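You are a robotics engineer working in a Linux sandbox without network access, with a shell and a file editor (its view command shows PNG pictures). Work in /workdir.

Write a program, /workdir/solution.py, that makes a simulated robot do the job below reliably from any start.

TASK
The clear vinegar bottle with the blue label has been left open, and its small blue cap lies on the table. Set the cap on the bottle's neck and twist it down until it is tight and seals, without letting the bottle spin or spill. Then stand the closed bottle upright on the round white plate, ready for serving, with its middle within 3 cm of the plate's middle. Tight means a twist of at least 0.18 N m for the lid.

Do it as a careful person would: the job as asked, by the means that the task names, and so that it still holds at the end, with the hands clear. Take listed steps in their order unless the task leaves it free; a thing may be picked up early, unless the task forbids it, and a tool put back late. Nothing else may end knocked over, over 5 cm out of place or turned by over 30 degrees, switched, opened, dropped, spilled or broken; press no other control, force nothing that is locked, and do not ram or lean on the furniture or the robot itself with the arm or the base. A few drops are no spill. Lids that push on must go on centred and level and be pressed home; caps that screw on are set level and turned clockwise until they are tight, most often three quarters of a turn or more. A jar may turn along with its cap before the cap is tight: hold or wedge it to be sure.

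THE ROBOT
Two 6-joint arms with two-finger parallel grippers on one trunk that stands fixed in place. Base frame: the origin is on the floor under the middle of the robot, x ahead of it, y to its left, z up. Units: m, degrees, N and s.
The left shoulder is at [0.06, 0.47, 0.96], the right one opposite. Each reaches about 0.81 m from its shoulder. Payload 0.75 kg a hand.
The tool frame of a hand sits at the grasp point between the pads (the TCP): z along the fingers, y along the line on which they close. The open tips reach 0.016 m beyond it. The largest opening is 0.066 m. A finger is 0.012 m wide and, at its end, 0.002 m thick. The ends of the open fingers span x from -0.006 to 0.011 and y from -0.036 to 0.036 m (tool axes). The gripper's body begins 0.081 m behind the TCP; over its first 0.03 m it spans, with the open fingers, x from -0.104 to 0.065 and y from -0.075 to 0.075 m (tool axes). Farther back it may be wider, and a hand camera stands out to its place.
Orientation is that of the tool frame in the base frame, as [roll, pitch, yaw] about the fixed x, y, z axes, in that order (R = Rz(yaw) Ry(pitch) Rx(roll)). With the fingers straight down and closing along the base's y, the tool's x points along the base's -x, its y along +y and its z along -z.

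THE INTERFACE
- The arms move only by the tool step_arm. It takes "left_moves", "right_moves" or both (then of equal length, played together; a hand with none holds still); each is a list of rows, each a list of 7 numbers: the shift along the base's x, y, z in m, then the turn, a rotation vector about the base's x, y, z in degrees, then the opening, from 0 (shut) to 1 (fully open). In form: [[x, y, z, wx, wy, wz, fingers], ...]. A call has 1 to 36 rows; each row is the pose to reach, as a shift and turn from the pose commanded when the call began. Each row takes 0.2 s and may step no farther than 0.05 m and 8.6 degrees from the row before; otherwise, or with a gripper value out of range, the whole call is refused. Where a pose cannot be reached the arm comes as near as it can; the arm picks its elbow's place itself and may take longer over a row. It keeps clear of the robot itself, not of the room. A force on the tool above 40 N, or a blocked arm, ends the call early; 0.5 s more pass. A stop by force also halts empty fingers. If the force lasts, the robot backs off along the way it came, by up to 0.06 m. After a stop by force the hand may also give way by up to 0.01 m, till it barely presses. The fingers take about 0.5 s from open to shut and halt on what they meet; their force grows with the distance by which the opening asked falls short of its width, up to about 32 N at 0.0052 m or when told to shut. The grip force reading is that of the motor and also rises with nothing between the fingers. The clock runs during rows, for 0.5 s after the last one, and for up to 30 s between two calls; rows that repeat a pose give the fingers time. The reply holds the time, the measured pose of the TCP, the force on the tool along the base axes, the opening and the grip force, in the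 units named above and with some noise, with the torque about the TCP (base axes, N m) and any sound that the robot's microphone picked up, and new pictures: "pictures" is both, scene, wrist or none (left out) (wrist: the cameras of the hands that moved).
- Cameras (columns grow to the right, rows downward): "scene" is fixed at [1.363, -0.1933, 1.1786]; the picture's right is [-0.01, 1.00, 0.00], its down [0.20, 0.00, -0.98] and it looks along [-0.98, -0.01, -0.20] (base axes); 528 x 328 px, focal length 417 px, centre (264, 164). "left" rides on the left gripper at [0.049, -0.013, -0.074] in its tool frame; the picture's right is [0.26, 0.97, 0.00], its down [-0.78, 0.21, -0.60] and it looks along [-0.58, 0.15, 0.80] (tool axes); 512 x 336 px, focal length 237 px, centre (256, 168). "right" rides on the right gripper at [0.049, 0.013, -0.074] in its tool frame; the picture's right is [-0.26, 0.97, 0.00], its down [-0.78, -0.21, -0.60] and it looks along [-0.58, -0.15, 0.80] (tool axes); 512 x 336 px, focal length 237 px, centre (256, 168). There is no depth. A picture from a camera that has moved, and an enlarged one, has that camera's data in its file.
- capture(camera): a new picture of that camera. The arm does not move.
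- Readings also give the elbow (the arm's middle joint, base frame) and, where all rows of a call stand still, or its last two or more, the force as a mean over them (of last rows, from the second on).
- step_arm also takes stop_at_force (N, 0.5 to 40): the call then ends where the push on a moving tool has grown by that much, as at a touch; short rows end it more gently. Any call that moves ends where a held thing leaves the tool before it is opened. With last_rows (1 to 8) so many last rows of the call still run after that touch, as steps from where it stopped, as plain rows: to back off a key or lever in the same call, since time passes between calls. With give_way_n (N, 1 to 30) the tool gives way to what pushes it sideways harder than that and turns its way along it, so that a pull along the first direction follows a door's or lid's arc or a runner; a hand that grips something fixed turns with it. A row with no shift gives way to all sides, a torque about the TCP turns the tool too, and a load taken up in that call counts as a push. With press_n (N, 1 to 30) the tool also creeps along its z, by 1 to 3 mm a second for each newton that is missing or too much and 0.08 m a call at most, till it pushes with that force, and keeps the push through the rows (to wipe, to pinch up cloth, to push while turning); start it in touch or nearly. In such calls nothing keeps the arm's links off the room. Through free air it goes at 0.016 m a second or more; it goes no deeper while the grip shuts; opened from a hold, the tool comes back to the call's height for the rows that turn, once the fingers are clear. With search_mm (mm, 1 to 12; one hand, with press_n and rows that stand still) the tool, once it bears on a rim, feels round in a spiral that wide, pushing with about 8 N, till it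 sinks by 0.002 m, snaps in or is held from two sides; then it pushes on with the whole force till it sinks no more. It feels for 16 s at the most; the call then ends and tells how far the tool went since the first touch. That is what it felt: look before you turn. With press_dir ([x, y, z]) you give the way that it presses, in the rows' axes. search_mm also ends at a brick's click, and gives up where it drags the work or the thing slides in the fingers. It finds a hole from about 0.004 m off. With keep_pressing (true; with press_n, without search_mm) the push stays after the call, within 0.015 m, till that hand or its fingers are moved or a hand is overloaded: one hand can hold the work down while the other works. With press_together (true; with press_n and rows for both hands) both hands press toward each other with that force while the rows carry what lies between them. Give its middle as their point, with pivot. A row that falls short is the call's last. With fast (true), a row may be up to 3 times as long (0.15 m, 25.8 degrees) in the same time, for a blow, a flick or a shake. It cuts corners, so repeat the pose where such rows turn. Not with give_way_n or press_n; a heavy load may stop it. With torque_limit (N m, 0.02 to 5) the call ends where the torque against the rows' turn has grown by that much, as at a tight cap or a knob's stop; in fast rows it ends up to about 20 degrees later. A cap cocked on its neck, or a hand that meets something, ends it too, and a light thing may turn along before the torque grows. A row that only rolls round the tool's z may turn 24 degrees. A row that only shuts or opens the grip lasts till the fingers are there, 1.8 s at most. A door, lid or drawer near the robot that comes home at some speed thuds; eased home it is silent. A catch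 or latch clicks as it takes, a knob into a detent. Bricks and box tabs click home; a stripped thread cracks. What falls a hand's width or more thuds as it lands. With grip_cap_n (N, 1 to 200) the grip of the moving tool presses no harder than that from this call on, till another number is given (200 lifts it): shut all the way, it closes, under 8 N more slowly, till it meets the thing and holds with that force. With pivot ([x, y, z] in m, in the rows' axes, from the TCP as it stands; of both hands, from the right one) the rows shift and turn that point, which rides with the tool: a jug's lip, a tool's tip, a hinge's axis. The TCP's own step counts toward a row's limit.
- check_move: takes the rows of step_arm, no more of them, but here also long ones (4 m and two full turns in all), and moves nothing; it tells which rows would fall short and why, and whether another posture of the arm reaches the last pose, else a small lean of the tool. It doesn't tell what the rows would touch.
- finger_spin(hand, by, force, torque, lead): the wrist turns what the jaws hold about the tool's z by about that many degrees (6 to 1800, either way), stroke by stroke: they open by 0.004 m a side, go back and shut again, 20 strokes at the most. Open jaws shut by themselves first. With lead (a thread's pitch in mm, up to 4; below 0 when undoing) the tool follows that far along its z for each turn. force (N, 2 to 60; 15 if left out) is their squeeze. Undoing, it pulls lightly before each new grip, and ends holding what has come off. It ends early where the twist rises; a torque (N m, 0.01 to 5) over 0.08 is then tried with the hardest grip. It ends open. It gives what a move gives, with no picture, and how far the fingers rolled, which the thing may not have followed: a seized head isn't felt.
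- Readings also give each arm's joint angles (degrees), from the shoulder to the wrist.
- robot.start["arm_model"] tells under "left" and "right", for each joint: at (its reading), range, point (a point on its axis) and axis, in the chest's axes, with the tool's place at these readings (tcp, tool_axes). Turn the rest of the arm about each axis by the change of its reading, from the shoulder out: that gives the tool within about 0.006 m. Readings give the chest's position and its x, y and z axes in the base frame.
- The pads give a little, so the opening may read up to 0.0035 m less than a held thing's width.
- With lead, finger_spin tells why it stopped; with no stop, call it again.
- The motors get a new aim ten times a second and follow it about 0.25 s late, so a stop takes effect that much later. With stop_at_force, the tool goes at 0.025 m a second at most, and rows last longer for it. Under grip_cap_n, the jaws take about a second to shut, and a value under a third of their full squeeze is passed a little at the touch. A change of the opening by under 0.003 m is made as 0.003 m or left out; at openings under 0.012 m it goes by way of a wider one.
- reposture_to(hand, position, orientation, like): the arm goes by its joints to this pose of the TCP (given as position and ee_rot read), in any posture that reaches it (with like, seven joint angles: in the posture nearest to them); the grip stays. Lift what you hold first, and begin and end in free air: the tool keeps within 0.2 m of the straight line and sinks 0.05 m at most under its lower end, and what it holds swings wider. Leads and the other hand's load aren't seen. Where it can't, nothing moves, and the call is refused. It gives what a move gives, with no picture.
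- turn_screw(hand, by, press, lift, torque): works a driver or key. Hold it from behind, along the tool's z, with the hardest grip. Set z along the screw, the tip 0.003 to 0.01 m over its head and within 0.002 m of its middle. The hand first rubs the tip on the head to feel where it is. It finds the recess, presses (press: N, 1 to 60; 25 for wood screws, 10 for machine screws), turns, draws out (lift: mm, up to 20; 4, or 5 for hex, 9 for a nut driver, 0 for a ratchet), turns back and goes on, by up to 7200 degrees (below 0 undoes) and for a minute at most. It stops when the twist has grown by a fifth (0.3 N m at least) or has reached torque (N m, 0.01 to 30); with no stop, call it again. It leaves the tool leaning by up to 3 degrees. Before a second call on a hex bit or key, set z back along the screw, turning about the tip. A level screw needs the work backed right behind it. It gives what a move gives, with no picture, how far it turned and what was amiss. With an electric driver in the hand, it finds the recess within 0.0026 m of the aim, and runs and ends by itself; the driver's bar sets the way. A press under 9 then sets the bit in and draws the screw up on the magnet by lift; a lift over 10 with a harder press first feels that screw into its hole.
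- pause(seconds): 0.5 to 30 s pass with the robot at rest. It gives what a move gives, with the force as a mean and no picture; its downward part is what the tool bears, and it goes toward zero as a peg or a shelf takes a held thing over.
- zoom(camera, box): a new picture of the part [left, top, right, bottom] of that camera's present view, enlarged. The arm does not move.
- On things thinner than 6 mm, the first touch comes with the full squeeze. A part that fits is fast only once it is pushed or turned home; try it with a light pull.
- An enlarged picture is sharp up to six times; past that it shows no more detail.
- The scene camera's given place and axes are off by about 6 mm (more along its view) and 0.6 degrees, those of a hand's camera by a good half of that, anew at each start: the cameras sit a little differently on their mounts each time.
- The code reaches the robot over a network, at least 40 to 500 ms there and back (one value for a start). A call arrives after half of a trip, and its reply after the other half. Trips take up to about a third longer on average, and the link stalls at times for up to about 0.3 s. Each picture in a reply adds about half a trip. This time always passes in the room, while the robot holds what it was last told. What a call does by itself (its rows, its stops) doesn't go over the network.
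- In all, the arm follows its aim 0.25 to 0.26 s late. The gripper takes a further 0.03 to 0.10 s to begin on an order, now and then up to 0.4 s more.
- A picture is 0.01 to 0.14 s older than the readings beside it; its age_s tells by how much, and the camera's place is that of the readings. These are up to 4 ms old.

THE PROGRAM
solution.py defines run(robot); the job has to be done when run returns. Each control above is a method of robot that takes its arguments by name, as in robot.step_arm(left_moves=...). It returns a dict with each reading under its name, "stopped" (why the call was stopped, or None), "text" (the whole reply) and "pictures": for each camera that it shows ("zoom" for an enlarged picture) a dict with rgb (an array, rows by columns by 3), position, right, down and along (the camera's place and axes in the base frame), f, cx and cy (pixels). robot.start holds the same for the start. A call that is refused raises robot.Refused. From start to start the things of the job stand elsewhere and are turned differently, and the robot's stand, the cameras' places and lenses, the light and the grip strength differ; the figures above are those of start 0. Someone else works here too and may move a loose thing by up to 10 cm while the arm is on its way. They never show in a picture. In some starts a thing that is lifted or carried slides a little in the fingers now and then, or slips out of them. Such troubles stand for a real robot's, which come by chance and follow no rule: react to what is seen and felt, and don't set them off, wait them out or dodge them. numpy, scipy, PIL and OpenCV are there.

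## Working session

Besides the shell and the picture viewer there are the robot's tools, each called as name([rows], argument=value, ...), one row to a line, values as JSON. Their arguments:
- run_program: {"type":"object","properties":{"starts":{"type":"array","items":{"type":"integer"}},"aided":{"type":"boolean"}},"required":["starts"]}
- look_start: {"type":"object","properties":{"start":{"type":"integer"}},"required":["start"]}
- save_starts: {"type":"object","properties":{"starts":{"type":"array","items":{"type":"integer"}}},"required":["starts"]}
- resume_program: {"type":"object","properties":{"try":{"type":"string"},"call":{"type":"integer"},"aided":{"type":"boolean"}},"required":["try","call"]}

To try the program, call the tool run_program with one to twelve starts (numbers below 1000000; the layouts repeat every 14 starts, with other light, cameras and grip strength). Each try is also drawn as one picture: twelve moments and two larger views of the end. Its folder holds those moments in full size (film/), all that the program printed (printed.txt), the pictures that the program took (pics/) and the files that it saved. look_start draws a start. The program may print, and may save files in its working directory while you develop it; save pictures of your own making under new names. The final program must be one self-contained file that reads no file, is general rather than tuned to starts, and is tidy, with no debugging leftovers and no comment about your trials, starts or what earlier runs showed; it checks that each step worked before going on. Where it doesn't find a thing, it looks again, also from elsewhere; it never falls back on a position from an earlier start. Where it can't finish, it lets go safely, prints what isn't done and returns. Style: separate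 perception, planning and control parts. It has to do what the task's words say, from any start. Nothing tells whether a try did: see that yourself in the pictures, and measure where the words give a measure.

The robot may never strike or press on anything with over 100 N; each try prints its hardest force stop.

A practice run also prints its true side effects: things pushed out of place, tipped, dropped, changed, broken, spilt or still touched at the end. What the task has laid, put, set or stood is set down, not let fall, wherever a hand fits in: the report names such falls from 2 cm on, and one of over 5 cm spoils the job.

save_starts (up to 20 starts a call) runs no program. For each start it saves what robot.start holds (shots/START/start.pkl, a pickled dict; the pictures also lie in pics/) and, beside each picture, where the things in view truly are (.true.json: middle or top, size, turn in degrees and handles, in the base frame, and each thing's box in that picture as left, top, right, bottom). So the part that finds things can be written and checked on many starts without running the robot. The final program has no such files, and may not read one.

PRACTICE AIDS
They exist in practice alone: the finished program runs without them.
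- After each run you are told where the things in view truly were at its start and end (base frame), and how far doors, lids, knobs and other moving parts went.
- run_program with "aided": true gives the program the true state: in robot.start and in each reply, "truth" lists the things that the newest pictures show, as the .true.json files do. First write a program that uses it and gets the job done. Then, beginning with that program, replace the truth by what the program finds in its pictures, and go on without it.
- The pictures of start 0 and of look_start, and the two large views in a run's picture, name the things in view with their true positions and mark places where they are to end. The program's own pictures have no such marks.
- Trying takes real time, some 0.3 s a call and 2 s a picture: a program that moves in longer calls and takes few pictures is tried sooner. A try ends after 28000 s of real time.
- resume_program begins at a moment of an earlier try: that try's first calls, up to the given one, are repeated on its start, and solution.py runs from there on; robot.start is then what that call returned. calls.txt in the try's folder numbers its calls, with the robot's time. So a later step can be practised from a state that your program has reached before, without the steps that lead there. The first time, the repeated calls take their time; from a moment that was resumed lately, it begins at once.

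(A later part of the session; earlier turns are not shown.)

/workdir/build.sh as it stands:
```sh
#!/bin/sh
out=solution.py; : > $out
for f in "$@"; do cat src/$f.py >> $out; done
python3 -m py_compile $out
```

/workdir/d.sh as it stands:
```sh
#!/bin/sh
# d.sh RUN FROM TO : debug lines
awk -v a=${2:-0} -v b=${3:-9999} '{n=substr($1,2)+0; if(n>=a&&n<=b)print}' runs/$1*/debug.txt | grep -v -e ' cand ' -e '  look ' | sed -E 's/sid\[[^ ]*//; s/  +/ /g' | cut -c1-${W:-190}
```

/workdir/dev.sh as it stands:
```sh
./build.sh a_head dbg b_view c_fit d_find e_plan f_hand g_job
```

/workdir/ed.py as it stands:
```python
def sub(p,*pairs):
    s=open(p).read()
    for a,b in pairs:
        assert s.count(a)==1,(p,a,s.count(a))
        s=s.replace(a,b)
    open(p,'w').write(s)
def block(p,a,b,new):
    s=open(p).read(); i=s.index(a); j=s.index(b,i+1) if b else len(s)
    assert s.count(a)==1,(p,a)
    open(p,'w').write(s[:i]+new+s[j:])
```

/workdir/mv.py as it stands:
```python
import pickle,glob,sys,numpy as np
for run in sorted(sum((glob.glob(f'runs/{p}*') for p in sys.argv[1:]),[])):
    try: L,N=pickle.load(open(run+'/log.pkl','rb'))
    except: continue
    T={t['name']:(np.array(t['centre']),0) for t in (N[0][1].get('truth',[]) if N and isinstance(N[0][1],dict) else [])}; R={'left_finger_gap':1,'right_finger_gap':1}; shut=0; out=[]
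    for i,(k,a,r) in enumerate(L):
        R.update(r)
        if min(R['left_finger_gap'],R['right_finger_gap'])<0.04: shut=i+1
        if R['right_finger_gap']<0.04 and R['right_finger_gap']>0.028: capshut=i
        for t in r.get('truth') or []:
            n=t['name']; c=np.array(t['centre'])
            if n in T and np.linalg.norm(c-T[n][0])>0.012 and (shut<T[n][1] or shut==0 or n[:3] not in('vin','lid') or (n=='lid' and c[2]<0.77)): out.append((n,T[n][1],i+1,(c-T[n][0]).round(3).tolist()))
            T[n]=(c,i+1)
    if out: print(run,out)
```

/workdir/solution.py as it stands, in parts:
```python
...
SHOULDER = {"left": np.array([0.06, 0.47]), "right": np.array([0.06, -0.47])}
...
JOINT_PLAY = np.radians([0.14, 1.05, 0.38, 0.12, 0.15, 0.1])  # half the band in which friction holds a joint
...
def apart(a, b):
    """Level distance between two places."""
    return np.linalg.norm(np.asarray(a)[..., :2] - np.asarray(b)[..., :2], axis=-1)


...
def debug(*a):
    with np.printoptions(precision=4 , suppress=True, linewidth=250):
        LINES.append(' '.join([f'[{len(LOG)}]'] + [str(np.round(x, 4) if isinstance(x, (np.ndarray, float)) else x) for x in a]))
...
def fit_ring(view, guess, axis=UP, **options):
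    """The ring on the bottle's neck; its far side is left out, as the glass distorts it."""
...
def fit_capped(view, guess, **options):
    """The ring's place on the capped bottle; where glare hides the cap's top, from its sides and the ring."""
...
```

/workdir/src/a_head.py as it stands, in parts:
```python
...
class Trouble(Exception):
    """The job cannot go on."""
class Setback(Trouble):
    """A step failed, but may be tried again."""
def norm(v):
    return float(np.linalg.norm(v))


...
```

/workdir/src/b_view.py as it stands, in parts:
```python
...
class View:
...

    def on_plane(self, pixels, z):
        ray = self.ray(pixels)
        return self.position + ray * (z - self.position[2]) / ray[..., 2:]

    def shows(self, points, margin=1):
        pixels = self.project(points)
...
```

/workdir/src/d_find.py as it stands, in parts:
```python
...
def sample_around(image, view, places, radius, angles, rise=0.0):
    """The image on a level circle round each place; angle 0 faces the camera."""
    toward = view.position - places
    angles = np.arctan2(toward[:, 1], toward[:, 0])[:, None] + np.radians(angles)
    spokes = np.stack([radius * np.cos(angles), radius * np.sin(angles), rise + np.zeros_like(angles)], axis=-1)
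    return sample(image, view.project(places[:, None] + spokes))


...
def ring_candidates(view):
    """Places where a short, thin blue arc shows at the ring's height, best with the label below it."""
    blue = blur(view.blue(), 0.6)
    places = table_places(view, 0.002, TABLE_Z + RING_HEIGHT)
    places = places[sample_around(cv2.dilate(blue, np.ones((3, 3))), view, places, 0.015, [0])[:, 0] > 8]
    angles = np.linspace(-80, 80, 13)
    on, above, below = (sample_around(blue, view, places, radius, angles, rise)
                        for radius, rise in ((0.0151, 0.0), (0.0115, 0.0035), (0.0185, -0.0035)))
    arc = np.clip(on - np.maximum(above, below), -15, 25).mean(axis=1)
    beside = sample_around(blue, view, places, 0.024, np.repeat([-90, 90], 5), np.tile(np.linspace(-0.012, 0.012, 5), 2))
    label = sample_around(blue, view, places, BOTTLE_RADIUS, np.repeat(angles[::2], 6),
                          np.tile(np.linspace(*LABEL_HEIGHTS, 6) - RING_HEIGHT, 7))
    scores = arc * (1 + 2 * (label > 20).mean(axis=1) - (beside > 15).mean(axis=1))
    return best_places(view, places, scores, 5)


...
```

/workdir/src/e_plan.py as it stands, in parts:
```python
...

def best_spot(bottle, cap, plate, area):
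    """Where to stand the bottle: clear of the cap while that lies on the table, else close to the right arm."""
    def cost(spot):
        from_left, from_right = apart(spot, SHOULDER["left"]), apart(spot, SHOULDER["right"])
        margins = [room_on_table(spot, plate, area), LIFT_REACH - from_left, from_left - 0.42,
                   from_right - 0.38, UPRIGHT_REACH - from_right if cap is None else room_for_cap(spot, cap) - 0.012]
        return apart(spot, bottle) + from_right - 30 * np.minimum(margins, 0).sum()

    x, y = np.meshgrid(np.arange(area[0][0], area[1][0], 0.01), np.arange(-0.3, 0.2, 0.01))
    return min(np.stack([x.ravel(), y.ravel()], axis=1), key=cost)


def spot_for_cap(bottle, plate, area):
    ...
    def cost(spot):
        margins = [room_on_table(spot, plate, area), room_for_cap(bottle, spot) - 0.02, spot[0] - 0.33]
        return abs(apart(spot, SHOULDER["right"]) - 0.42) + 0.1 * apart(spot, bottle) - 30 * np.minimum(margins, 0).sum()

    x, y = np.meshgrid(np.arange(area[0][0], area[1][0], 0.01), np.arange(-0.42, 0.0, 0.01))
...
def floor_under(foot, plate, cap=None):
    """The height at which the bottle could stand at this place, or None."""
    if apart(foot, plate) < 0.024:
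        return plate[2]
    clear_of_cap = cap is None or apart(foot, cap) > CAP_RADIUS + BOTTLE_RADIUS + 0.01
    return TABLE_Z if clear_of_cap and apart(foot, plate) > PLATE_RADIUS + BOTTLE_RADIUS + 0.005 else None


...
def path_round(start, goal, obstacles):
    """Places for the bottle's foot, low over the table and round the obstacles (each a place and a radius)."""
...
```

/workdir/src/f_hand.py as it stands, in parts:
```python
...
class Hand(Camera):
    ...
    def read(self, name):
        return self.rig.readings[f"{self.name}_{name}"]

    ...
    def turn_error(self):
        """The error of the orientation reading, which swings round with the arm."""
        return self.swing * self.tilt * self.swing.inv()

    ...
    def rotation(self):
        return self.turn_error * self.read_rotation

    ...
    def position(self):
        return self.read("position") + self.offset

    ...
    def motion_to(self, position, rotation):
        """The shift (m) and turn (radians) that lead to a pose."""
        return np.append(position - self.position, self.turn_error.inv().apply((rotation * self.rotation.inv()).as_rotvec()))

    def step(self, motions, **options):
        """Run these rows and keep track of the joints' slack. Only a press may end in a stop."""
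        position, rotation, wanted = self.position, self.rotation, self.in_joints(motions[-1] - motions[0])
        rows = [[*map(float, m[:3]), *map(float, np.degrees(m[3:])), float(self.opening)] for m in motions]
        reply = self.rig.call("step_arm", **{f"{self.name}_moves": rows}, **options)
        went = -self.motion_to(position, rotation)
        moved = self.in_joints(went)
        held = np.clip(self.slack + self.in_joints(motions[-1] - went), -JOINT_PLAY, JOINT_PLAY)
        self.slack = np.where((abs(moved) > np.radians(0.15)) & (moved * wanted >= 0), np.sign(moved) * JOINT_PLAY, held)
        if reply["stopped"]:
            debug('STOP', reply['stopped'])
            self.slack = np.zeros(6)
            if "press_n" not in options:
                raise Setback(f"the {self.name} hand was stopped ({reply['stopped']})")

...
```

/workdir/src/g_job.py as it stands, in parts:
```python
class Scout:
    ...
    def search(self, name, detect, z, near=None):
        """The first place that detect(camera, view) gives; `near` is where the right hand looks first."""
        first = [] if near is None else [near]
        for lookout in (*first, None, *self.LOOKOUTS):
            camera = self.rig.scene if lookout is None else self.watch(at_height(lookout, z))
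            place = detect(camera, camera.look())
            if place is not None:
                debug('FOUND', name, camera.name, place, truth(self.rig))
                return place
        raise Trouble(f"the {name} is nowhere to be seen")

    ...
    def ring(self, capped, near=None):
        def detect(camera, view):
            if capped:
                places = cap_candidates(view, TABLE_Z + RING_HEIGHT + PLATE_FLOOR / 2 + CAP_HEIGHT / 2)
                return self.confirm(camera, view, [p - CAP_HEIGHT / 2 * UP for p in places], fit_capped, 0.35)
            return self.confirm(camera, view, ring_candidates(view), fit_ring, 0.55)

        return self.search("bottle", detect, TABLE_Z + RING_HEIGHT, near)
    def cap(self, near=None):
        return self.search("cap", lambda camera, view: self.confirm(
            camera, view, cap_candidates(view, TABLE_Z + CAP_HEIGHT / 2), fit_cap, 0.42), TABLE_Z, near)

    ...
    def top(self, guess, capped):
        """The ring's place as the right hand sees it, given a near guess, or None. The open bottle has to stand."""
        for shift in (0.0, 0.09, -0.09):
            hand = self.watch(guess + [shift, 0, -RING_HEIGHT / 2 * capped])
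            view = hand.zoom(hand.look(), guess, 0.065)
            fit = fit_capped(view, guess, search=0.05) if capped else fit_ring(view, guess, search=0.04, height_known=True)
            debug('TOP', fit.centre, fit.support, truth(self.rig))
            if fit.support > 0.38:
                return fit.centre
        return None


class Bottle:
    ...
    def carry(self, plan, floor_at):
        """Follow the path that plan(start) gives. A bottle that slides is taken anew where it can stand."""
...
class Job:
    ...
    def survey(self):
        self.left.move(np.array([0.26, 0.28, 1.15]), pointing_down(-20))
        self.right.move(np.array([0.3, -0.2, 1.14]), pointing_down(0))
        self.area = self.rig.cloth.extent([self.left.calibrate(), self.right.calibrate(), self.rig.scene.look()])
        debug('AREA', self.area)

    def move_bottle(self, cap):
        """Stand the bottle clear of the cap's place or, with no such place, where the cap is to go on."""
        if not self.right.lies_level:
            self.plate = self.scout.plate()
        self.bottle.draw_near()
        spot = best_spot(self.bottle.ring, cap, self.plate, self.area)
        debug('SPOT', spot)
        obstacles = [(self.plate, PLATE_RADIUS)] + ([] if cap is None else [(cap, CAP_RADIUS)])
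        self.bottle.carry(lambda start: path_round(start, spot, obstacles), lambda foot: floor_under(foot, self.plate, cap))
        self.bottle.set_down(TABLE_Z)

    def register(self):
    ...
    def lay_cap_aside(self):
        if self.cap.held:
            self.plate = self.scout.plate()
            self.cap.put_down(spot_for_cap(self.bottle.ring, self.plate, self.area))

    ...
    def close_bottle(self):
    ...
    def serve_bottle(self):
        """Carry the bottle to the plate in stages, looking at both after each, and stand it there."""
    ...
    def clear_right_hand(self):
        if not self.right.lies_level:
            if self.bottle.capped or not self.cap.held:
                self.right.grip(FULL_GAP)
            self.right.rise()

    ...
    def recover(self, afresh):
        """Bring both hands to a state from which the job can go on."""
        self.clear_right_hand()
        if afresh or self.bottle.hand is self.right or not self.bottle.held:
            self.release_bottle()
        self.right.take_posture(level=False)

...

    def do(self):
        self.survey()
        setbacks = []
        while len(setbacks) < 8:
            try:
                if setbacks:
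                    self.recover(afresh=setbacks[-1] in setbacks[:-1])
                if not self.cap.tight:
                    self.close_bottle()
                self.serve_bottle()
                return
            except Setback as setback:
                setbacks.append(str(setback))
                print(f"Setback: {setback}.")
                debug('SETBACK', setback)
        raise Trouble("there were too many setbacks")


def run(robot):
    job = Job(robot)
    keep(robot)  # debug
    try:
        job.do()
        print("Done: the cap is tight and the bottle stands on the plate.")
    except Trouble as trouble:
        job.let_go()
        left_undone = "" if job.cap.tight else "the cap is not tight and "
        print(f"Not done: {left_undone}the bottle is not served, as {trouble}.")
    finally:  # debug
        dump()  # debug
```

View /workdir/view/a.png

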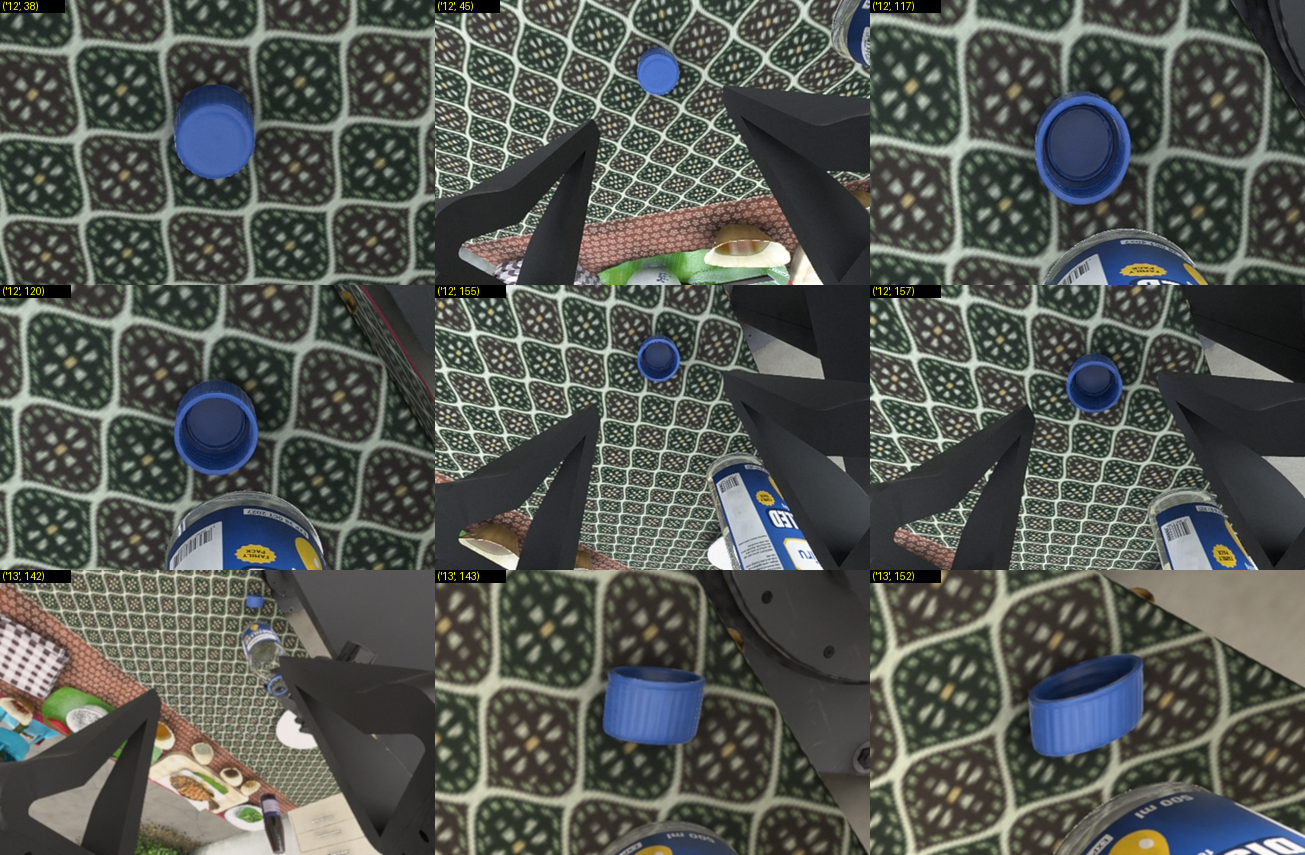

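```bash
cd /workdir && python3 - <<'E'
from ed import *
p='src/g_job.py'
sub(p,
('''        raise Trouble(f"the {name} is nowhere to be seen")''','''        raise Setback(f"the {name} is nowhere to be seen")'''),
('''        self.clear_right_hand()
        if afresh or self.bottle.hand''','''        self.clear_right_hand()
        if afresh:
            self.lay_cap_aside()
        if afresh or self.bottle.hand'''),
)
block(p,"    def do(self):","def run(robot):",'''    def do(self):
        """Go through the steps that are still open, until all are done or the setbacks are too many."""
        setbacks = []
        while True:
            try:
                if setbacks:
                    self.recover(afresh=setbacks.count(setbacks[-1]) > 1)
                if self.area is None:
                    self.survey()
                if not self.cap.tight:
                    self.close_bottle()
                self.serve_bottle()
                return
            except Setback as setback:
                debug('SETBACK', setback)
                setbacks.append(str(setback))
                if len(setbacks) > 8 or setbacks.count(setbacks[-1]) > 3:
                    raise
                print(f"Trying again, as {setback}.")


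''')
E
cat > final.sh <<'E'
#!/bin/sh
cat src/a_head.py src/b_view.py src/c_fit.py src/d_find.py src/e_plan.py src/f_hand.py src/g_job.py | grep -v -E '^\s*(debug|record)\(|# debug$' > solution.py
python3 -m py_compile solution.py
E
chmod +x final.sh; ./final.sh; wc solution.py; awk 'length>120{print FILENAME":"NR": "length}' solution.py; grep -n -i -E 'debug|truth|pickle|open\(' solution.py; python3 -m pyflakes solution.py 2>&1 | head; python3 - <<'E'
import ast,re
s=open('/workdir/solution.py').read(); t=ast.parse(s)
names=set()
for n in ast.walk(t):
    if isinstance(n,(ast.FunctionDef,ast.ClassDef)): names.add(n.name)
    if isinstance(n,ast.Name) and isinstance(n.ctx,ast.Store): names.add(n.id)
    if isinstance(n,ast.Attribute) and isinstance(n.ctx,ast.Store): names.add(n.attr)
    if isinstance(n,ast.arg): names.add(n.arg)
print([n for n in names if len(re.findall(r'\b'+n+r'\b',s))<2])
E
```

```text
 1382  7255 65777 solution.py
solution.py:428: 121
solution.py:546: 121
solution.py:728: 125
solution.py:738: 121
solution.py:863: 123
solution.py:1226: 124
python3.13: No module named pyflakes
['on_plane']
```

```bash
cd /workdir && python3 - <<'E'
from ed import *
sub('src/b_view.py',('''    def on_plane(self, pixels, z):
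        ray = self.ray(pixels)
        return self.position + ray * (z - self.position[2]) / ray[..., 2:]

''',''))
sub('src/d_find.py',('''    beside = sample_around(blue, view, places, 0.024, np.repeat([-90, 90], 5), np.tile(np.linspace(-0.012, 0.012, 5), 2))
''','''    beside = sample_around(blue, view, places, 0.024, np.repeat([-90, 90], 5),
                           np.tile(np.linspace(-0.012, 0.012, 5), 2))
'''))
sub('src/e_plan.py',('''        return abs(apart(spot, SHOULDER["right"]) - 0.42) + 0.1 * apart(spot, bottle) - 30 * np.minimum(margins, 0).sum()
''','''        return abs(apart(spot, SHOULDER["right"]) - 0.42) + 0.1 * apart(spot, bottle) + penalty(margins)
'''),
('''        return apart(spot, bottle) + from_right - 30 * np.minimum(margins, 0).sum()
''','''        return apart(spot, bottle) + from_right + penalty(margins)
'''),
('''def best_spot(''','''def penalty(margins):
    """The cost of the margins that are not kept."""
    return -30 * np.minimum(margins, 0).sum()


def best_spot('''))
sub('src/f_hand.py',('''        return np.append(position - self.position, self.turn_error.inv().apply((rotation * self.rotation.inv()).as_rotvec()))
''','''        turn = (rotation * self.rotation.inv()).as_rotvec()
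        return np.append(position - self.position, self.turn_error.inv().apply(turn))
'''),
('''        self.slack = np.where((abs(moved) > np.radians(0.15)) & (moved * wanted >= 0), np.sign(moved) * JOINT_PLAY, held)
''','''        followed = (abs(moved) > np.radians(0.15)) & (moved * wanted >= 0)
        self.slack = np.where(followed, np.sign(moved) * JOINT_PLAY, held)
'''))
sub('src/g_job.py',('''            fit = fit_capped(view, guess, search=0.05) if capped else fit_ring(view, guess, search=0.04, height_known=True)
''','''            if capped:
                fit = fit_capped(view, guess, search=0.05)
            else:
                fit = fit_ring(view, guess, search=0.04, height_known=True)
'''),
('''        self.bottle.carry(lambda start: path_round(start, spot, obstacles), lambda foot: floor_under(foot, self.plate, cap))
''','''        self.bottle.carry(lambda start: path_round(start, spot, obstacles),
                          lambda foot: floor_under(foot, self.plate, cap))
'''))
E
./final.sh; awk 'length>120{print FILENAME":"NR": "length}' solution.py; sed -n '1,66p;228,236p;800,830p' solution.py; tail -50 solution.py
```

```text
"""Screw the blue cap onto the vinegar bottle, then stand the bottle on the white plate.

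The left hand holds the bottle by its neck from the side; the right hand fetches the cap and
turns it tight from above. The joint readings are several degrees off, so every picture is
levelled on the tablecloth's regular print and every close move is steered by the hand's camera.
"""
import cv2
import numpy as np
from scipy.spatial.transform import Rotation

# ------------------------------------------------------------------ the things (m)
TABLE_Z = 0.75
CLOTH_WAVES = np.array([20.0, 21.25])  # repeats of the print per metre, along x and y
CAP_RADIUS, CAP_HEIGHT = 0.0156, 0.018
CAP_PROFILE = ((CAP_RADIUS, -0.0088), (CAP_RADIUS, 0.0076), (0.0145, 0.0089))  # radius, height
RING_PROFILE = ((CAP_RADIUS, -0.002), (CAP_RADIUS, 0.002))  # the blue ring under the bottle's thread
CAPPED_PROFILE = ((CAP_RADIUS, -0.002), (CAP_RADIUS, 0.0195), (0.0145, 0.0208))  # ring and cap as one
RING_HEIGHT, LABEL_HEIGHTS = 0.2155, (0.02, 0.118)  # over the bottle's foot
ON_RIM, SEATED, SCREWED_DOWN = 0.0265, 0.015, 0.012  # the cap's middle over the ring's
NECK_RADIUS, BOTTLE_RADIUS = 0.013, 0.033
PLATE_RADIUS, PLATE_RIM, PLATE_FLOOR = 0.099, 0.02, 0.007
TIGHT, TWIST_AIM = 0.18, 0.29  # N m; far more would spin the bottle in the fingers
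TWIST_PER_DEGREE = 0.0135  # once the cap bears on its seal

# ------------------------------------------------------------------ the robot
FULL_GAP = 0.066
SHOULDER = {"left": np.array([0.06, 0.47]), "right": np.array([0.06, -0.47])}
CAMERA_PLACE = {"left": np.array([0.049, -0.013, -0.074]), "right": np.array([0.049, 0.013, -0.074])}
CAMERA_AXES = {  # rows: the picture's right, down and along, in tool axes
    side: np.array([[s * 0.2559, 0.9667, 0.0], [-0.7759, s * 0.2053, -0.5965], [-0.5767, s * 0.1527, 0.8026]])
    for side, s in (("left", 1), ("right", -1))}
FINGER_OUTLINE = np.array([  # tool x, y outward from the pad, tool z
    [-0.0079, 0.0017, -0.004], [-0.0013, 0.0, 0.016], [0.0087, 0.0, 0.016],
    [0.0087, 0.0016, 0.016], [0.0126, 0.0105, -0.004]])
JOINT_PLAY = np.radians([0.14, 1.05, 0.38, 0.12, 0.15, 0.1])  # half the band in which friction holds a joint
UP = np.array([0.0, 0.0, 1.0])


class Trouble(Exception):
    """The job cannot go on."""


class Setback(Trouble):
    """A step failed, but may be tried again."""


def norm(v):
    return float(np.linalg.norm(v))


def unit(v):
    return np.asarray(v, float) / np.linalg.norm(v, axis=-1, keepdims=True)


def at_height(place, z):
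    return np.array([place[0], place[1], z])


def apart(a, b):
    """Level distance between two places."""
    return np.linalg.norm(np.asarray(a)[..., :2] - np.asarray(b)[..., :2], axis=-1)


# ================================================================== PERCEPTION
class View:
    """A picture with its camera's place and axes."""
    return place, float(score.max())


def circle(axis, count):
    first = unit(np.cross(axis, [1.0, 0, 0] if abs(axis[0]) < 0.9 else [0, 1.0, 0]))
    angles = np.linspace(0, 2 * np.pi, count, endpoint=False)[:, None]
    return np.cos(angles) * first + np.sin(angles) * np.cross(axis, first)


        place = np.array([0.3, 0.2 if self.name == "left" else -0.2, 1.18])
        self.move(place)
        rotation = pointing_level(self.name, place) if level else pointing_down(0)
        angles = (rotation * Rotation.from_euler("y", -2, degrees=True)).as_euler("xyz", degrees=True)
        self.rig.call("reposture_to", hand=self.name, position=place.tolist(), orientation=angles.tolist(),
                      like=[50, 10, 0, 130, -150, 60, 0] if level else [50, 0, 0, 80, 0, 100, 50])
        self.tilt, self.offset, self.slack = Rotation.identity(), np.zeros(3), np.zeros(6)
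        self.lies_level = level


class Scout:
    """Looks for things with the scene camera and, from one place after another, with the right hand's."""

    LOOKOUTS = ((0.36, -0.12), (0.36, 0.14), (0.52, -0.1), (0.52, 0.14), (0.42, -0.33), (0.27, -0.05))

    def __init__(self, rig):
        self.rig = rig

    def watch(self, point):
        """Aim the right hand's camera at a point."""
        hand, (position, rotation) = self.rig.right, watching(point)
        motion = hand.motion_to(position, rotation)
        if norm(motion[:3]) > 0.04 or norm(motion[3:]) > 0.15:
            hand.rise()
            hand.move(position, rotation)
        return hand

    def search(self, name, detect, z, near=None):
        """The first place that detect(camera, view) gives; `near` is where the right hand looks first."""
        first = [] if near is None else [near]
        for lookout in (*first, None, *self.LOOKOUTS):
            bottle.set_down(floor_under(bottle.foot, self.plate) or self.plate[2])
        if bottle.hand:
            bottle.leave()

    def recover(self, afresh):
        """Bring both hands to a state from which the job can go on."""
        self.clear_right_hand()
        if afresh:
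            self.lay_cap_aside()
        if afresh or self.bottle.hand is self.right or not self.bottle.held:
            self.release_bottle()
        self.right.take_posture(level=False)

    def let_go(self):
        """Put down what the hands hold and take them away."""
        for step in (self.clear_right_hand, self.lay_cap_aside, self.release_bottle):
            try:
                step()
            except Trouble as trouble:
                print(f"While letting go: {trouble}.")

    def do(self):
        """Go through the steps that are still open, until all are done or the setbacks are too many."""
        setbacks = []
        while True:
            try:
                if setbacks:
                    self.recover(afresh=setbacks.count(setbacks[-1]) > 1)
                if self.area is None:
                    self.survey()
                if not self.cap.tight:
                    self.close_bottle()
                self.serve_bottle()
                return
            except Setback as setback:
                setbacks.append(str(setback))
                if len(setbacks) > 8 or setbacks.count(setbacks[-1]) > 3:
                    raise
                print(f"Trying again, as {setback}.")


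def run(robot):
    job = Job(robot)
    try:
        job.do()
        print("Done: the cap is tight and the bottle stands on the plate.")
    except Trouble as trouble:
        job.let_go()
        left_undone = "" if job.cap.tight else "the cap is not tight and "
        print(f"Not done: {left_undone}the bottle is not served, as {trouble}.")
```

```bash
cd /workdir && ./dev.sh
```

```text
(no output)
```

run_program(starts=[52,53,54,55,56,57,58,59,60,61,62,63], aided=true)

```text
start 52: the program ran to its end; ended at 257 s after 265 calls; force stops 4, the hardest at 40 N; side effects: none; picture: runs/029_start52/film.png
truly, at the start (base frame, m): vinegar bottle middle [0.309, -0.043, 0.866], turned -105.0 degrees; side plate middle [0.334, 0.332, 0.76], turned -148.0 degrees; lid middle [0.39, -0.15, 0.759], turned -90.0 degrees
truly, at the end (base frame, m): vinegar bottle middle [0.334, 0.328, 0.873], turned -31.0 degrees; side plate middle [0.335, 0.332, 0.76], turned -148.0 degrees; lid middle [0.334, 0.328, 0.984], turned -53.0 degrees; cap middle [0.637, 0.471, 1.034], turned -90.0 degrees
Trying again, as the left hand was stopped (stopped in row 4 (left hand): the force on the tool passed its limit at 40 N (the readings are from after the stop); the commanded pose is now the measured one).
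Trying again, as the left hand was stopped (stopped in row 4 (left hand): the force on the tool passed its limit at 40 N (the readings are from after the stop); the commanded pose is now the measured one).
Trying again, as the left hand was stopped (stopped in row 4 (left hand): the force on the tool passed its limit at 40 N (the readings are from after the stop); the commanded pose is now the measured one).
Not done: the bottle is not served, as the left hand was stopped (stopped in row 4 (left hand): the force on the tool passed its limit at 40 N (the readings are from after the stop); the commanded pose is now the measured one).

start 53: the program ran to its end; ended at 339 s after 257 calls; force stops 0; side effects: none; picture: runs/029_start53/film.png
truly, at the start (base frame, m): vinegar bottle middle [0.506, 0.01, 0.866], turned -72.0 degrees; side plate middle [0.401, 0.219, 0.76], turned -61.0 degrees; lid middle [0.39, -0.1, 0.759], turned -90.0 degrees
truly, at the end (base frame, m): vinegar bottle middle [0.395, 0.221, 0.873], turned -52.0 degrees; side plate middle [0.401, 0.219, 0.76], turned -61.0 degrees; lid middle [0.395, 0.221, 0.984], turned -115.0 degrees; cap middle [0.637, 0.521, 1.034], turned -90.0 degrees
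Done: the cap is tight and the bottle stands on the plate.

start 54: the program ran to its end; ended at 243 s after 228 calls; force stops 0; side effects: none; picture: runs/029_start54/film.png
truly, at the start (base frame, m): vinegar bottle middle [0.392, 0.006, 0.866], turned -66.0 degrees; side plate middle [0.304, 0.182, 0.76], turned -171.0 degrees; lid middle [0.39, -0.15, 0.759], turned -90.0 degrees
truly, at the end (base frame, m): vinegar bottle middle [0.297, 0.173, 0.873], turned -37.0 degrees; side plate middle [0.304, 0.182, 0.76], turned -171.0 degrees; lid middle [0.297, 0.173, 0.984], turned -113.0 degrees
Done: the cap is tight and the bottle stands on the plate.

start 55: the program ran to its end; ended at 340 s after 229 calls; force stops 0; side effects: none; picture: runs/029_start55/film.png
truly, at the start (base frame, m): vinegar bottle middle [0.404, 0.036, 0.866], turned -3.0 degrees; side plate middle [0.309, 0.237, 0.76], turned -10.0 degrees; lid middle [0.39, -0.1, 0.759], turned -90.0 degrees
truly, at the end (base frame, m): vinegar bottle middle [0.305, 0.237, 0.873], turned 39.0 degrees; side plate middle [0.309, 0.237, 0.76], turned -10.0 degrees; lid middle [0.305, 0.237, 0.984], turned -86.0 degrees
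Done: the cap is tight and the bottle stands on the plate.

start 56: the program ran to its end; ended at 263 s after 245 calls; force stops 0; side effects: none; picture: runs/029_start56/film.png
truly, at the start (base frame, m): vinegar bottle middle [0.502, -0.099, 0.866], turned 27.0 degrees; side plate middle [0.438, 0.25, 0.76], turned 90.0 degrees; lid middle [0.39, -0.2, 0.759], turned -90.0 degrees
truly, at the end (base frame, m): vinegar bottle middle [0.438, 0.245, 0.873], turned 84.0 degrees; side plate middle [0.438, 0.25, 0.76], turned 90.0 degrees; lid middle [0.438, 0.245, 0.984], turned -105.0 degrees; cap middle [0.637, 0.421, 1.034], turned -90.0 degrees; fish sauce bottle middle [0.637, 0.421, 0.895], turned -90.0 degrees
Done: the cap is tight and the bottle stands on the plate.

start 57: the program ran to its end; ended at 279 s after 218 calls; force stops 0; side effects: none; picture: runs/029_start57/film.png
truly, at the start (base frame, m): vinegar bottle middle [0.375, 0.007, 0.866], turned 137.0 degrees; side plate middle [0.401, 0.299, 0.76], turned -30.0 degrees; lid middle [0.44, -0.15, 0.759], turned -90.0 degrees
truly, at the end (base frame, m): vinegar bottle middle [0.402, 0.295, 0.873], turned -174.0 degrees; side plate middle [0.401, 0.299, 0.76], turned -30.0 degrees; lid middle [0.402, 0.295, 0.984], turned -87.0 degrees; cap middle [0.687, 0.471, 1.034], turned -90.0 degrees
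Done: the cap is tight and the bottle stands on the plate.

start 58: the program ran to its end; ended at 291 s after 235 calls; force stops 0; side effects: none; picture: runs/029_start58/film.png
truly, at the start (base frame, m): vinegar bottle middle [0.425, -0.003, 0.866], turned -37.0 degrees; side plate middle [0.366, 0.193, 0.76], turned 160.0 degrees; lid middle [0.39, -0.2, 0.759], turned -90.0 degrees
truly, at the end (base frame, m): vinegar bottle middle [0.362, 0.194, 0.873], turned -18.0 degrees; side plate middle [0.366, 0.193, 0.76], turned 160.0 degrees; lid middle [0.362, 0.194, 0.984], turned -129.0 degrees; cap middle [0.637, 0.421, 1.034], turned -90.0 degrees
Done: the cap is tight and the bottle stands on the plate.

start 59: the program ran to its end; ended at 294 s after 202 calls; force stops 0; side effects: none; picture: runs/029_start59/film.png
truly, at the start (base frame, m): vinegar bottle middle [0.317, -0.046, 0.866], turned 156.0 degrees; side plate middle [0.318, 0.205, 0.76], turned 99.0 degrees; lid middle [0.39, -0.2, 0.759], turned -90.0 degrees
truly, at the end (base frame, m): vinegar bottle middle [0.308, 0.199, 0.873], turned -163.0 degrees; side plate middle [0.318, 0.205, 0.76], turned 99.0 degrees; lid middle [0.308, 0.199, 0.984], turned -87.0 degrees
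Done: the cap is tight and the bottle stands on the plate.

start 60: the program ran to its end; ended at 495 s after 351 calls; force stops 0; side effects: none; picture: runs/029_start60/film.png
truly, at the start (base frame, m): vinegar bottle middle [0.44, -0.073, 0.866], turned 28.0 degrees; side plate middle [0.336, 0.193, 0.76], turned -87.0 degrees; lid middle [0.39, -0.15, 0.759], turned -90.0 degrees
truly, at the end (base frame, m): vinegar bottle middle [0.337, 0.192, 0.873], turned 51.0 degrees; side plate middle [0.336, 0.193, 0.76], turned -87.0 degrees; lid middle [0.337, 0.192, 0.984], turned -89.0 degrees
Done: the cap is tight and the bottle stands on the plate.

start 61: the program ran to its end; ended at 300 s after 243 calls; force stops 0; side effects: none; picture: runs/029_start61/film.png
truly, at the start (base frame, m): vinegar bottle middle [0.518, -0.2, 0.866], turned -31.0 degrees; side plate middle [0.416, 0.072, 0.76], turned 40.0 degrees; lid middle [0.44, -0.2, 0.759], turned -90.0 degrees
truly, at the end (base frame, m): vinegar bottle middle [0.42, 0.076, 0.873], turned -10.0 degrees; side plate middle [0.416, 0.072, 0.76], turned 40.0 degrees; lid middle [0.42, 0.076, 0.984], turned -140.0 degrees
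Done: the cap is tight and the bottle stands on the plate.

start 62: the program ran to its end; ended at 295 s after 213 calls; force stops 0; side effects: none; picture: runs/029_start62/film.png
truly, at the start (base frame, m): vinegar bottle middle [0.293, 0.005, 0.866], turned 153.0 degrees; side plate middle [0.384, 0.265, 0.76], turned -18.0 degrees; lid middle [0.39, -0.15, 0.759], turned -90.0 degrees
truly, at the end (base frame, m): vinegar bottle middle [0.38, 0.263, 0.873], turned -158.0 degrees; side plate middle [0.384, 0.265, 0.76], turned -18.0 degrees; lid middle [0.38, 0.263, 0.984], turned -93.0 degrees; cap middle [0.637, 0.471, 1.034], turned -90.0 degrees
Done: the cap is tight and the bottle stands on the plate.

start 63: the program ran to its end; ended at 279 s after 273 calls; force stops 0; side effects: none; picture: runs/029_start63/film.png
truly, at the start (base frame, m): vinegar bottle middle [0.48, -0.12, 0.866], turned 29.0 degrees; side plate middle [0.347, 0.247, 0.76], turned -42.0 degrees; lid middle [0.34, -0.15, 0.759], turned -90.0 degrees; water cup middle [0.568, 0.047, 0.774], turned -122.0 degrees
truly, at the end (base frame, m): vinegar bottle middle [0.341, 0.237, 0.873], turned 73.0 degrees; side plate middle [0.347, 0.247, 0.76], turned -42.0 degrees; lid middle [0.341, 0.237, 0.984], turned -104.0 degrees; cap middle [0.587, 0.471, 1.034], turned -90.0 degrees
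Done: the cap is tight and the bottle stands on the plate.
```

```bash
cd /workdir && python3 rep.py 029; python3 mv.py 029
```

```text
029_start52 off 4 tilt(3, 91) F38 over7 screw@167 267/0.29 STOP@238:stopped in row 4 (left hand): the force  SETB@238:the left hand was stopped (stopped in ro STOP@246:stopped in row 4 (left hand): the force  SETB@246:the left hand was stopped (stopped in ro STOP@250:stopped in row 4 (left hand): the force  SETB@250:the left hand was stopped (stopped in ro STOP@254:stopped in row 4 (left hand): the force  SETB@254:the left hand was stopped (stopped in ro spin-1 lift107sc11
029_start53 off 6 tilt(3, 97) F34 over10 screw@184 265/0.29 spin-1 lift115sc21 fin[-6  1][-6  2]
029_start54 off 11 tilt(3, 190) F25 over6 slide26@60 screw@153 268/0.30 spin-4 lift115sc23 fin[-8 -9][-7 -9]
029_start55 off 4 tilt(4, 84) F30 over6 screw@157 266/0.29 spin1 lift115sc18 fin[-3  4][-4  0]
029_start56 off 5 tilt(2, 37) F26 over7 screw@175 270/0.29 spin-4 lift113sc18 fin[ 2 -2][ 0 -5]
029_start57 off 4 tilt(2, 67) F31 over6 screw@143 271/0.29 spin-2 lift117sc20 fin[3 1][ 1 -4]
029_start58 off 4 tilt(4, 158) F26 over7 screw@141 279/0.30 slide5@159 spin-7 lift115sc16 fin[-3  4][-4  1]
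029_start59 off 12 tilt(2, 61) F24 over6 screw@132 268/0.29 spin-1 lift117sc20 fin[-9 -2][-10  -6]
029_start60 off 1 tilt(6, 247) F27 over8 slide24@61 slide26@77 screw@223 276/0.30 slide6@241 slide6@266 slide5@291 spin-4 lift113sc15 fin[1 0][ 1 -1]
029_start61 off 6 tilt(3, 35) F27 over5 screw@185 279/0.30 spin-10 lift115sc16 fin[3 2][4 4]
029_start62 off 4 tilt(2, 63) F28 over6 screw@137 276/0.30 spin-3 lift117sc22 fin[-2  2][-4 -2]
029_start63 off 12 tilt(3, 113) F27 over5 screw@193 285/0.31 spin-13 lift115sc21 fin[-4 -4][ -6 -10]
```

```bash
cd /workdir && W=230 ./d.sh 029_start52 215 266 | head -70
```

```text
[215] ring [0.3214 0.2237 1.0024] [-0.3 -0.2] 0.7077 [16.1 0.4 1. ] 0.0238 vin[0.322,0.224,0.904]t1y-57 lid[0.321,0.223,1.015]t1y-80
[216] move left [0.3311 0.2608 0.9844] err [ 0.6 0.2 -1.2] [-0.5 -0. 0.2] [1.2, -1.2, 0.7] [69.1, 7.2, 0.0, 144.7, -95.2, 83.7, -28.7]
[217] ring [0.3328 0.2607 0.9993] [-0.4 -1.2] 0.7499 [16.1 0.3 1.1] 0.0238 vin[0.337,0.261,0.901]t1y-49 lid[0.336,0.259,1.012]t1y-71
[218] move left [0.3337 0.2916 0.9844] err [ 0.1 -1. 1.1] [-0.4 0.1 0.2] [-3.7, 7.1, -3.1] [66.5, 7.3, 0.0, 144.1, -90.0, 86.6, -29.6]
[219] ring [0.3347 0.2904 1.0028] [-1.1 -0.9] 0.7506 [16.1 0.3 1. ] 0.0238 vin[0.344,0.291,0.904]t1y-40 lid[0.342,0.289,1.015]t1y-62
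[220] move left [0.3346 0.3272 0.9843] err [ 0.4 -0.9 3.2] [ 0.2 0.6 -0.1] [4.7, -9.3, -13.6] [62.4, 6.6, 0.0, 144.2, -85.6, 88.6, -29.5]
[221] ring [0.3358 0.3266 1.0036] [-1.2 -0.4] 0.7421 [16.1 0.2 1. ] 0.0238 vin[0.349,0.327,0.905]t1y-31 lid[0.347,0.327,1.016]t1y-53
[222] move right [ 0.1974 -0.0731 1.14 ] err [ 0.1 -0.3 1. ] [-0.3 -0.2 0.2] [5.7, 13.4, 9.3] [71.8, -11.4, 0.0, 95.9, -2.2, 57.8, -10.1]
[224] TOP [0.3509 0.3297 1.0038] 0.8175 vin[0.349,0.328,0.905]t1y-31 lid[0.347,0.327,1.016]t1y-53
[225] plate [0.3366 0.3326 0.77 ] 0.84790003
[225] FOUND plate right [0.3366 0.3326 0.757 ] vin[0.349,0.328,0.905]t1y-31 lid[0.347,0.327,1.016]t1y-53
[225] OFF PLATE [18.6922 -0.9395] vin[0.349,0.328,0.905]t1y-31 lid[0.347,0.327,1.016]t1y-53
[226] move left [0.3497 0.3299 0.9843] err [ 0.1 0.1 -1.2] [ 0.2 -0.2 -0.3] [5.1, -11.7, -15.5] [62.5, 6.6, 0.0, 145.2, -86.2, 87.4, -29.0]
[227] ring [0.351 0.3302 0.9992] [-0.4 -0.6] 0.7299 [16.1 0.3 1.1] 0.0238 vin[0.347,0.328,0.9]t0y-32 lid[0.347,0.327,1.011]t0y-54
[228] move left [0.3339 0.3301 0.9844] err [0.7 2.1 1.4] [0.2 0.2 0. ] [5.0, -7.5, -17.2] [65.5, 6.0, 0.0, 145.7, -82.2, 90.1, -29.1]
[229] ring [0.3357 0.3324 1.0026] [-0.9 -0.9] 0.7485 [16. 0.3 1.2] 0.0238 vin[0.333,0.331,0.903]t1y-30 lid[0.332,0.33,1.014]t1y-53
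[231] TOP [0.3361 0.3327 1.0014] 0.8236 vin[0.333,0.331,0.903]t1y-30 lid[0.332,0.33,1.014]t1y-53
[232] plate [0.3372 0.3321 0.77 ] 0.83231884
[232] FOUND plate right [0.3372 0.3321 0.757 ] vin[0.333,0.331,0.903]t1y-30 lid[0.332,0.33,1.014]t1y-53
[232] OFF PLATE [2.4086 4.0744] vin[0.333,0.331,0.903]t1y-30 lid[0.332,0.33,1.014]t1y-53
[233] move left [0.3349 0.3325 0.9684] err [-1.4 -1.8 -1. ] [-0.6 0.1 -0.1] [1.3, -2.8, 0.6] [66.0, 10.6, 0.0, 145.8, -81.8, 90.0, -24.8]
[234] move left [0.3349 0.3325 0.9604] err [ 0.1 -0.1 -0.3] [-0.1 -0. 0.2] [-0.3, -5.1, 1.8] [65.5, 11.9, 0.0, 146.1, -82.4, 89.1, -22.8]
[235] move left [0.3349 0.3325 0.9531] err [ 0.9 -1.2 4.5] [-0.2 0.2 0.3] [-6.1, 9.7, 12.1] [65.5, 12.9, 0.0, 145.9, -82.6, 89.3, -22.1]
[236] move left [0.3349 0.3325 0.9506] err [ 0.6 -0.3 6.8] [0. 1.2 0.3] [-0.5, -3.1, 25.1] [65.4, 13.4, 0.0, 146.2, -83.0, 89.7, -20.6]
[237] ring [0.3368 0.3324 0.9719] [-0.4 -0.3] 0.7297 [16.2 0.5 1.4] 0.0238 vin[0.333,0.329,0.873]t0y-31 lid[0.333,0.329,0.984]t0y-53
[238] STOP stopped in row 4 (left hand): the force on the tool passed its limit at 40 N (the readings are from after the stop); the commanded pose is now the measured one
[238] SETBACK the left hand was stopped (stopped in row 4 (left hand): the force on the tool passed its limit at 40 N (the readings are from after the stop); the commanded pose is now the measured one)
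[240] ring [0.3373 0.3315 0.9719] [-0.2 -0.4] 0.7163 [16.4 0.5 1.6] 0.0238 vin[0.333,0.328,0.873]t1y-30 lid[0.334,0.328,0.984]t1y-53
[242] TOP [0.3372 0.3306 0.9713] 0.8688 vin[0.333,0.328,0.873]t1y-30 lid[0.334,0.328,0.984]t1y-53
[243] plate [0.3368 0.3325 0.77 ] 0.75034595
[243] FOUND plate right [0.3368 0.3325 0.757 ] vin[0.333,0.328,0.873]t1y-30 lid[0.334,0.328,0.984]t1y-53
[243] OFF PLATE [ 1.2777 -0.4107] vin[0.333,0.328,0.873]t1y-30 lid[0.334,0.328,0.984]t1y-53
[244] move left [0.3359 0.3305 0.9479] err [ 0. -0.1 6.9] [-0.6 0.8 0. ] [-1.7, 2.8, 27.5] [65.4, 15.3, 0.0, 145.5, -83.1, 91.7, -19.8]
[245] ring [0.3373 0.3306 0.9719] [-0.5 -0.6] 0.717 [16.4 0.5 1.9] 0.0238 vin[0.333,0.328,0.873]t0y-31 lid[0.334,0.328,0.984]t0y-53
[246] STOP stopped in row 4 (left hand): the force on the tool passed its limit at 40 N (the readings are from after the stop); the commanded pose is now the measured one
[246] SETBACK the left hand was stopped (stopped in row 4 (left hand): the force on the tool passed its limit at 40 N (the readings are from after the stop); the commanded pose is now the measured one)
[248] move left [0.3357 0.3305 0.9487] err [ 0.6 -0.5 6.9] [-0.8 0.6 -0.1] [-9.1, 9.9, 28.6] [65.4, 16.3, 0.0, 145.2, -83.2, 92.7, -19.5]
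[249] ring [0.3377 0.3302 0.9722] [-0.6 -0.8] 0.7725 [16.5 0.4 2.3] 0.0238 vin[0.333,0.328,0.873]t1y-31 lid[0.334,0.327,0.984]t1y-53
[250] STOP stopped in row 4 (left hand): the force on the tool passed its limit at 40 N (the readings are from after the stop); the commanded pose is now the measured one
[250] SETBACK the left hand was stopped (stopped in row 4 (left hand): the force on the tool passed its limit at 40 N (the readings are from after the stop); the commanded pose is now the measured one)
[252] move left [0.3363 0.33 0.949 ] err [0. 0. 6.8] [-0.6 0.7 -0.1] [-8.1, 9.3, 28.3] [65.3, 17.3, 0.0, 145.0, -83.5, 93.7, -18.6]
[253] ring [0.3375 0.3301 0.972 ] [-0.4 -0.4] 0.7408 [16.6 0.4 2.3] 0.0238 vin[0.333,0.327,0.873]t0y-31 lid[0.334,0.327,0.984]t0y-53
[254] STOP stopped in row 4 (left hand): the force on the tool passed its limit at 40 N (the readings are from after the stop); the commanded pose is now the measured one
[254] SETBACK the left hand was stopped (stopped in row 4 (left hand): the force on the tool passed its limit at 40 N (the readings are from after the stop); the commanded pose is now the measured one)
[256] move left [0.3367 0.3294 0.9489] err [-0.4 -0.2 6.9] [-0.5 0.7 -0.3] [-6.7, 10.4, 28.9] [65.4, 18.4, 0.0, 144.5, -83.3, 94.9, -18.2]
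[257] ring [0.3371 0.3291 0.9727] [-0.4 -0.7] 0.7433 [16.8 0.4 2.3] 0.0238 vin[0.333,0.327,0.873]t1y-30 lid[0.334,0.325,0.984]t1y-53
[258] move left [0.3367 0.3294 0.9488] err [0.3 0.5 6.8] [-0.4 0.9 0. ] [-3.8, -2.7, 37.7] [65.2, 18.5, 0.0, 144.8, -83.8, 94.9, -17.7]
[259] ring [0.3379 0.3298 0.9725] [-0.6 -0.5] 0.7742 [16.8 0.4 2.4] 0.0238 vin[0.334,0.327,0.873]t0y-31 lid[0.334,0.326,0.984]t0y-53
[259] DOWN -0.0 vin[0.334,0.327,0.873]t0y-31 lid[0.334,0.326,0.984]t0y-53
[262] ring [0.3362 0.3311 0.9732] [0. 0.] 0.6347 [34.2 -1.1 1. ] 0.0657 vin[0.334,0.328,0.873]t0y-31 lid[0.334,0.328,0.984]t0y-53
[264] move left [0.2964 0.3131 0.9479] err [-1.6 1.4 2.4] [0. 0. 0.] [0.7, 2.5, -11.8] [76.2, 18.3, 0.0, 145.1, -73.3, 96.2, -17.6]
[265] move left [0.2673 0.3026 1.16 ] err [ 0.6 -1.2 -2.6] [0. 0. 0.] [2.1, -1.3, -9.1] [83.0, -17.0, 0.0, 130.3, -81.1, 113.1, -67.8]
```

View /workdir/runs/029_start52/film.png

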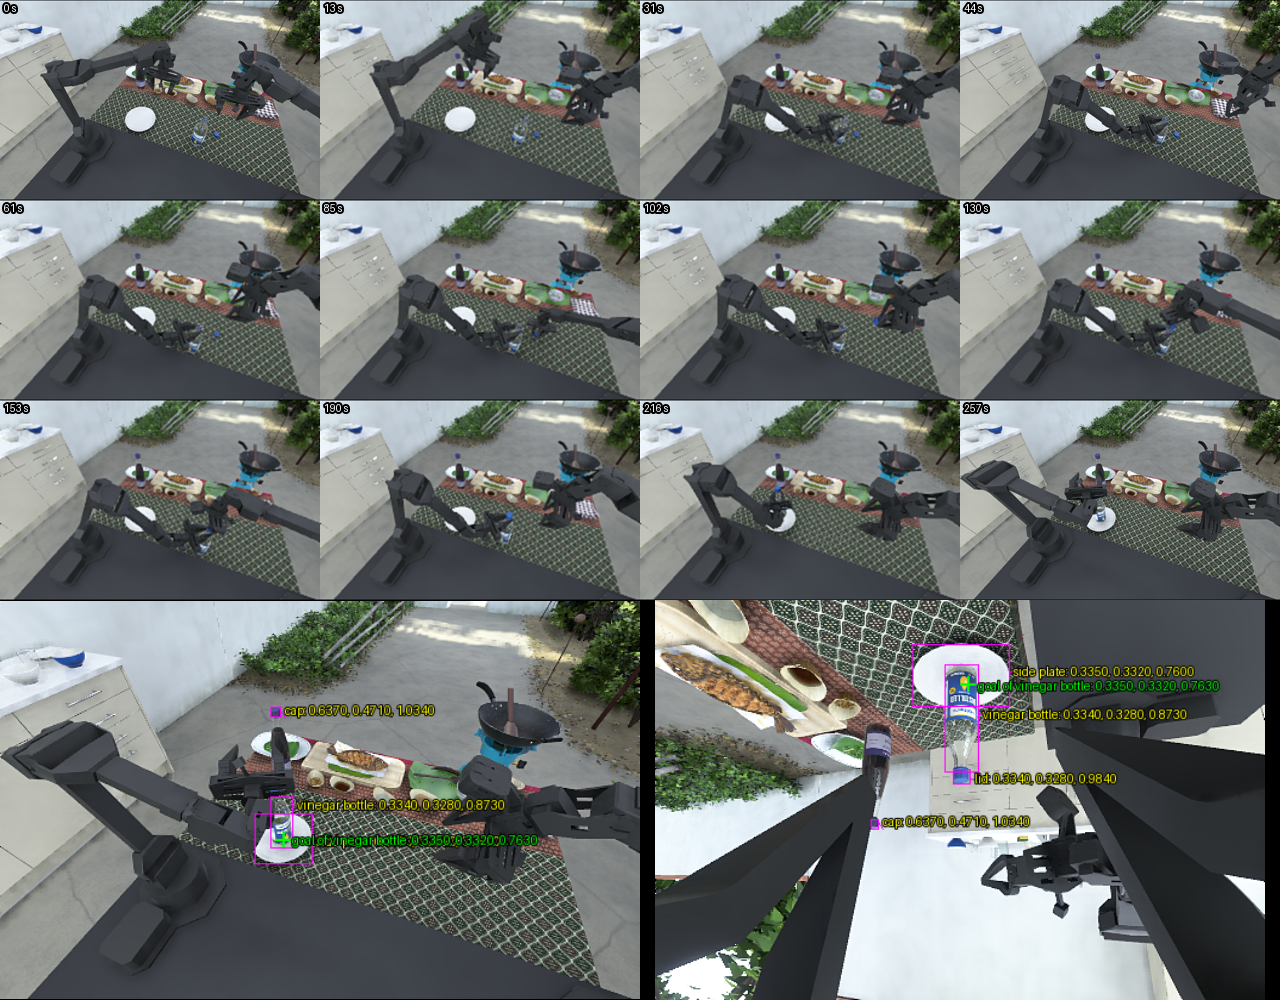

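```bash
cd /workdir && cat > sd.py <<'E'
import pickle,sys,glob,re,numpy as np
air=[];ends=[]
for run in sorted(sum((glob.glob(f'runs/{p}*') for p in sys.argv[1:]),[])):
    D=open(run+'/debug.txt').read().split('\n')
    for i,l in enumerate(D):
        if ' DOWN ' in l:
            seq=[]
            for k in range(i-1,0,-1):
                m=re.match(r'\[(\d+)\]\s+move (\w+) \[(.*?)\] err \[(.*?)\] \[.*?\] \[(.*?)\]',D[k])
                if m:
                    p=np.array(m[3].split(),float); 
                    if seq and np.linalg.norm(p[:2]-seq[-1][0][:2])>1e-4: break
                    seq.append((p,float(m[4].split()[2]),float(m[5].split(',')[2])))
            seq=seq[::-1]
            for p,e,f in seq:
                if e<3.5: air.append((f,run,int(re.match(r'\[(\d+)',l)[1])))
            ends.append([round(f) for p,e,f in seq][-3:])
air.sort(reverse=True); print(air[:8])
last=np.array([e[-1] for e in ends if e]); print(len(last),np.percentile(last,[0,10,50,90,100]))
print([e for e in ends if len(e)>1 and e[-2]>17])
E
python3 sd.py 023 025 027 029
```

```text
[(11.4, 'runs/025_start24', 269), (8.5, 'runs/025_start38', 235), (8.2, 'runs/023_start27', 223), (7.2, 'runs/029_start55', 217), (6.8, 'runs/023_start21', 360), (6.7, 'runs/027_start40', 211), (6.6, 'runs/029_start61', 55), (6.1, 'runs/029_start58', 223)]
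166 [ 3.  5.  8. 19. 38.]
[[8, 18, 24], [11, 24, 32], [8, 22, 31], [29, 38], [7, 18, 24]]
```

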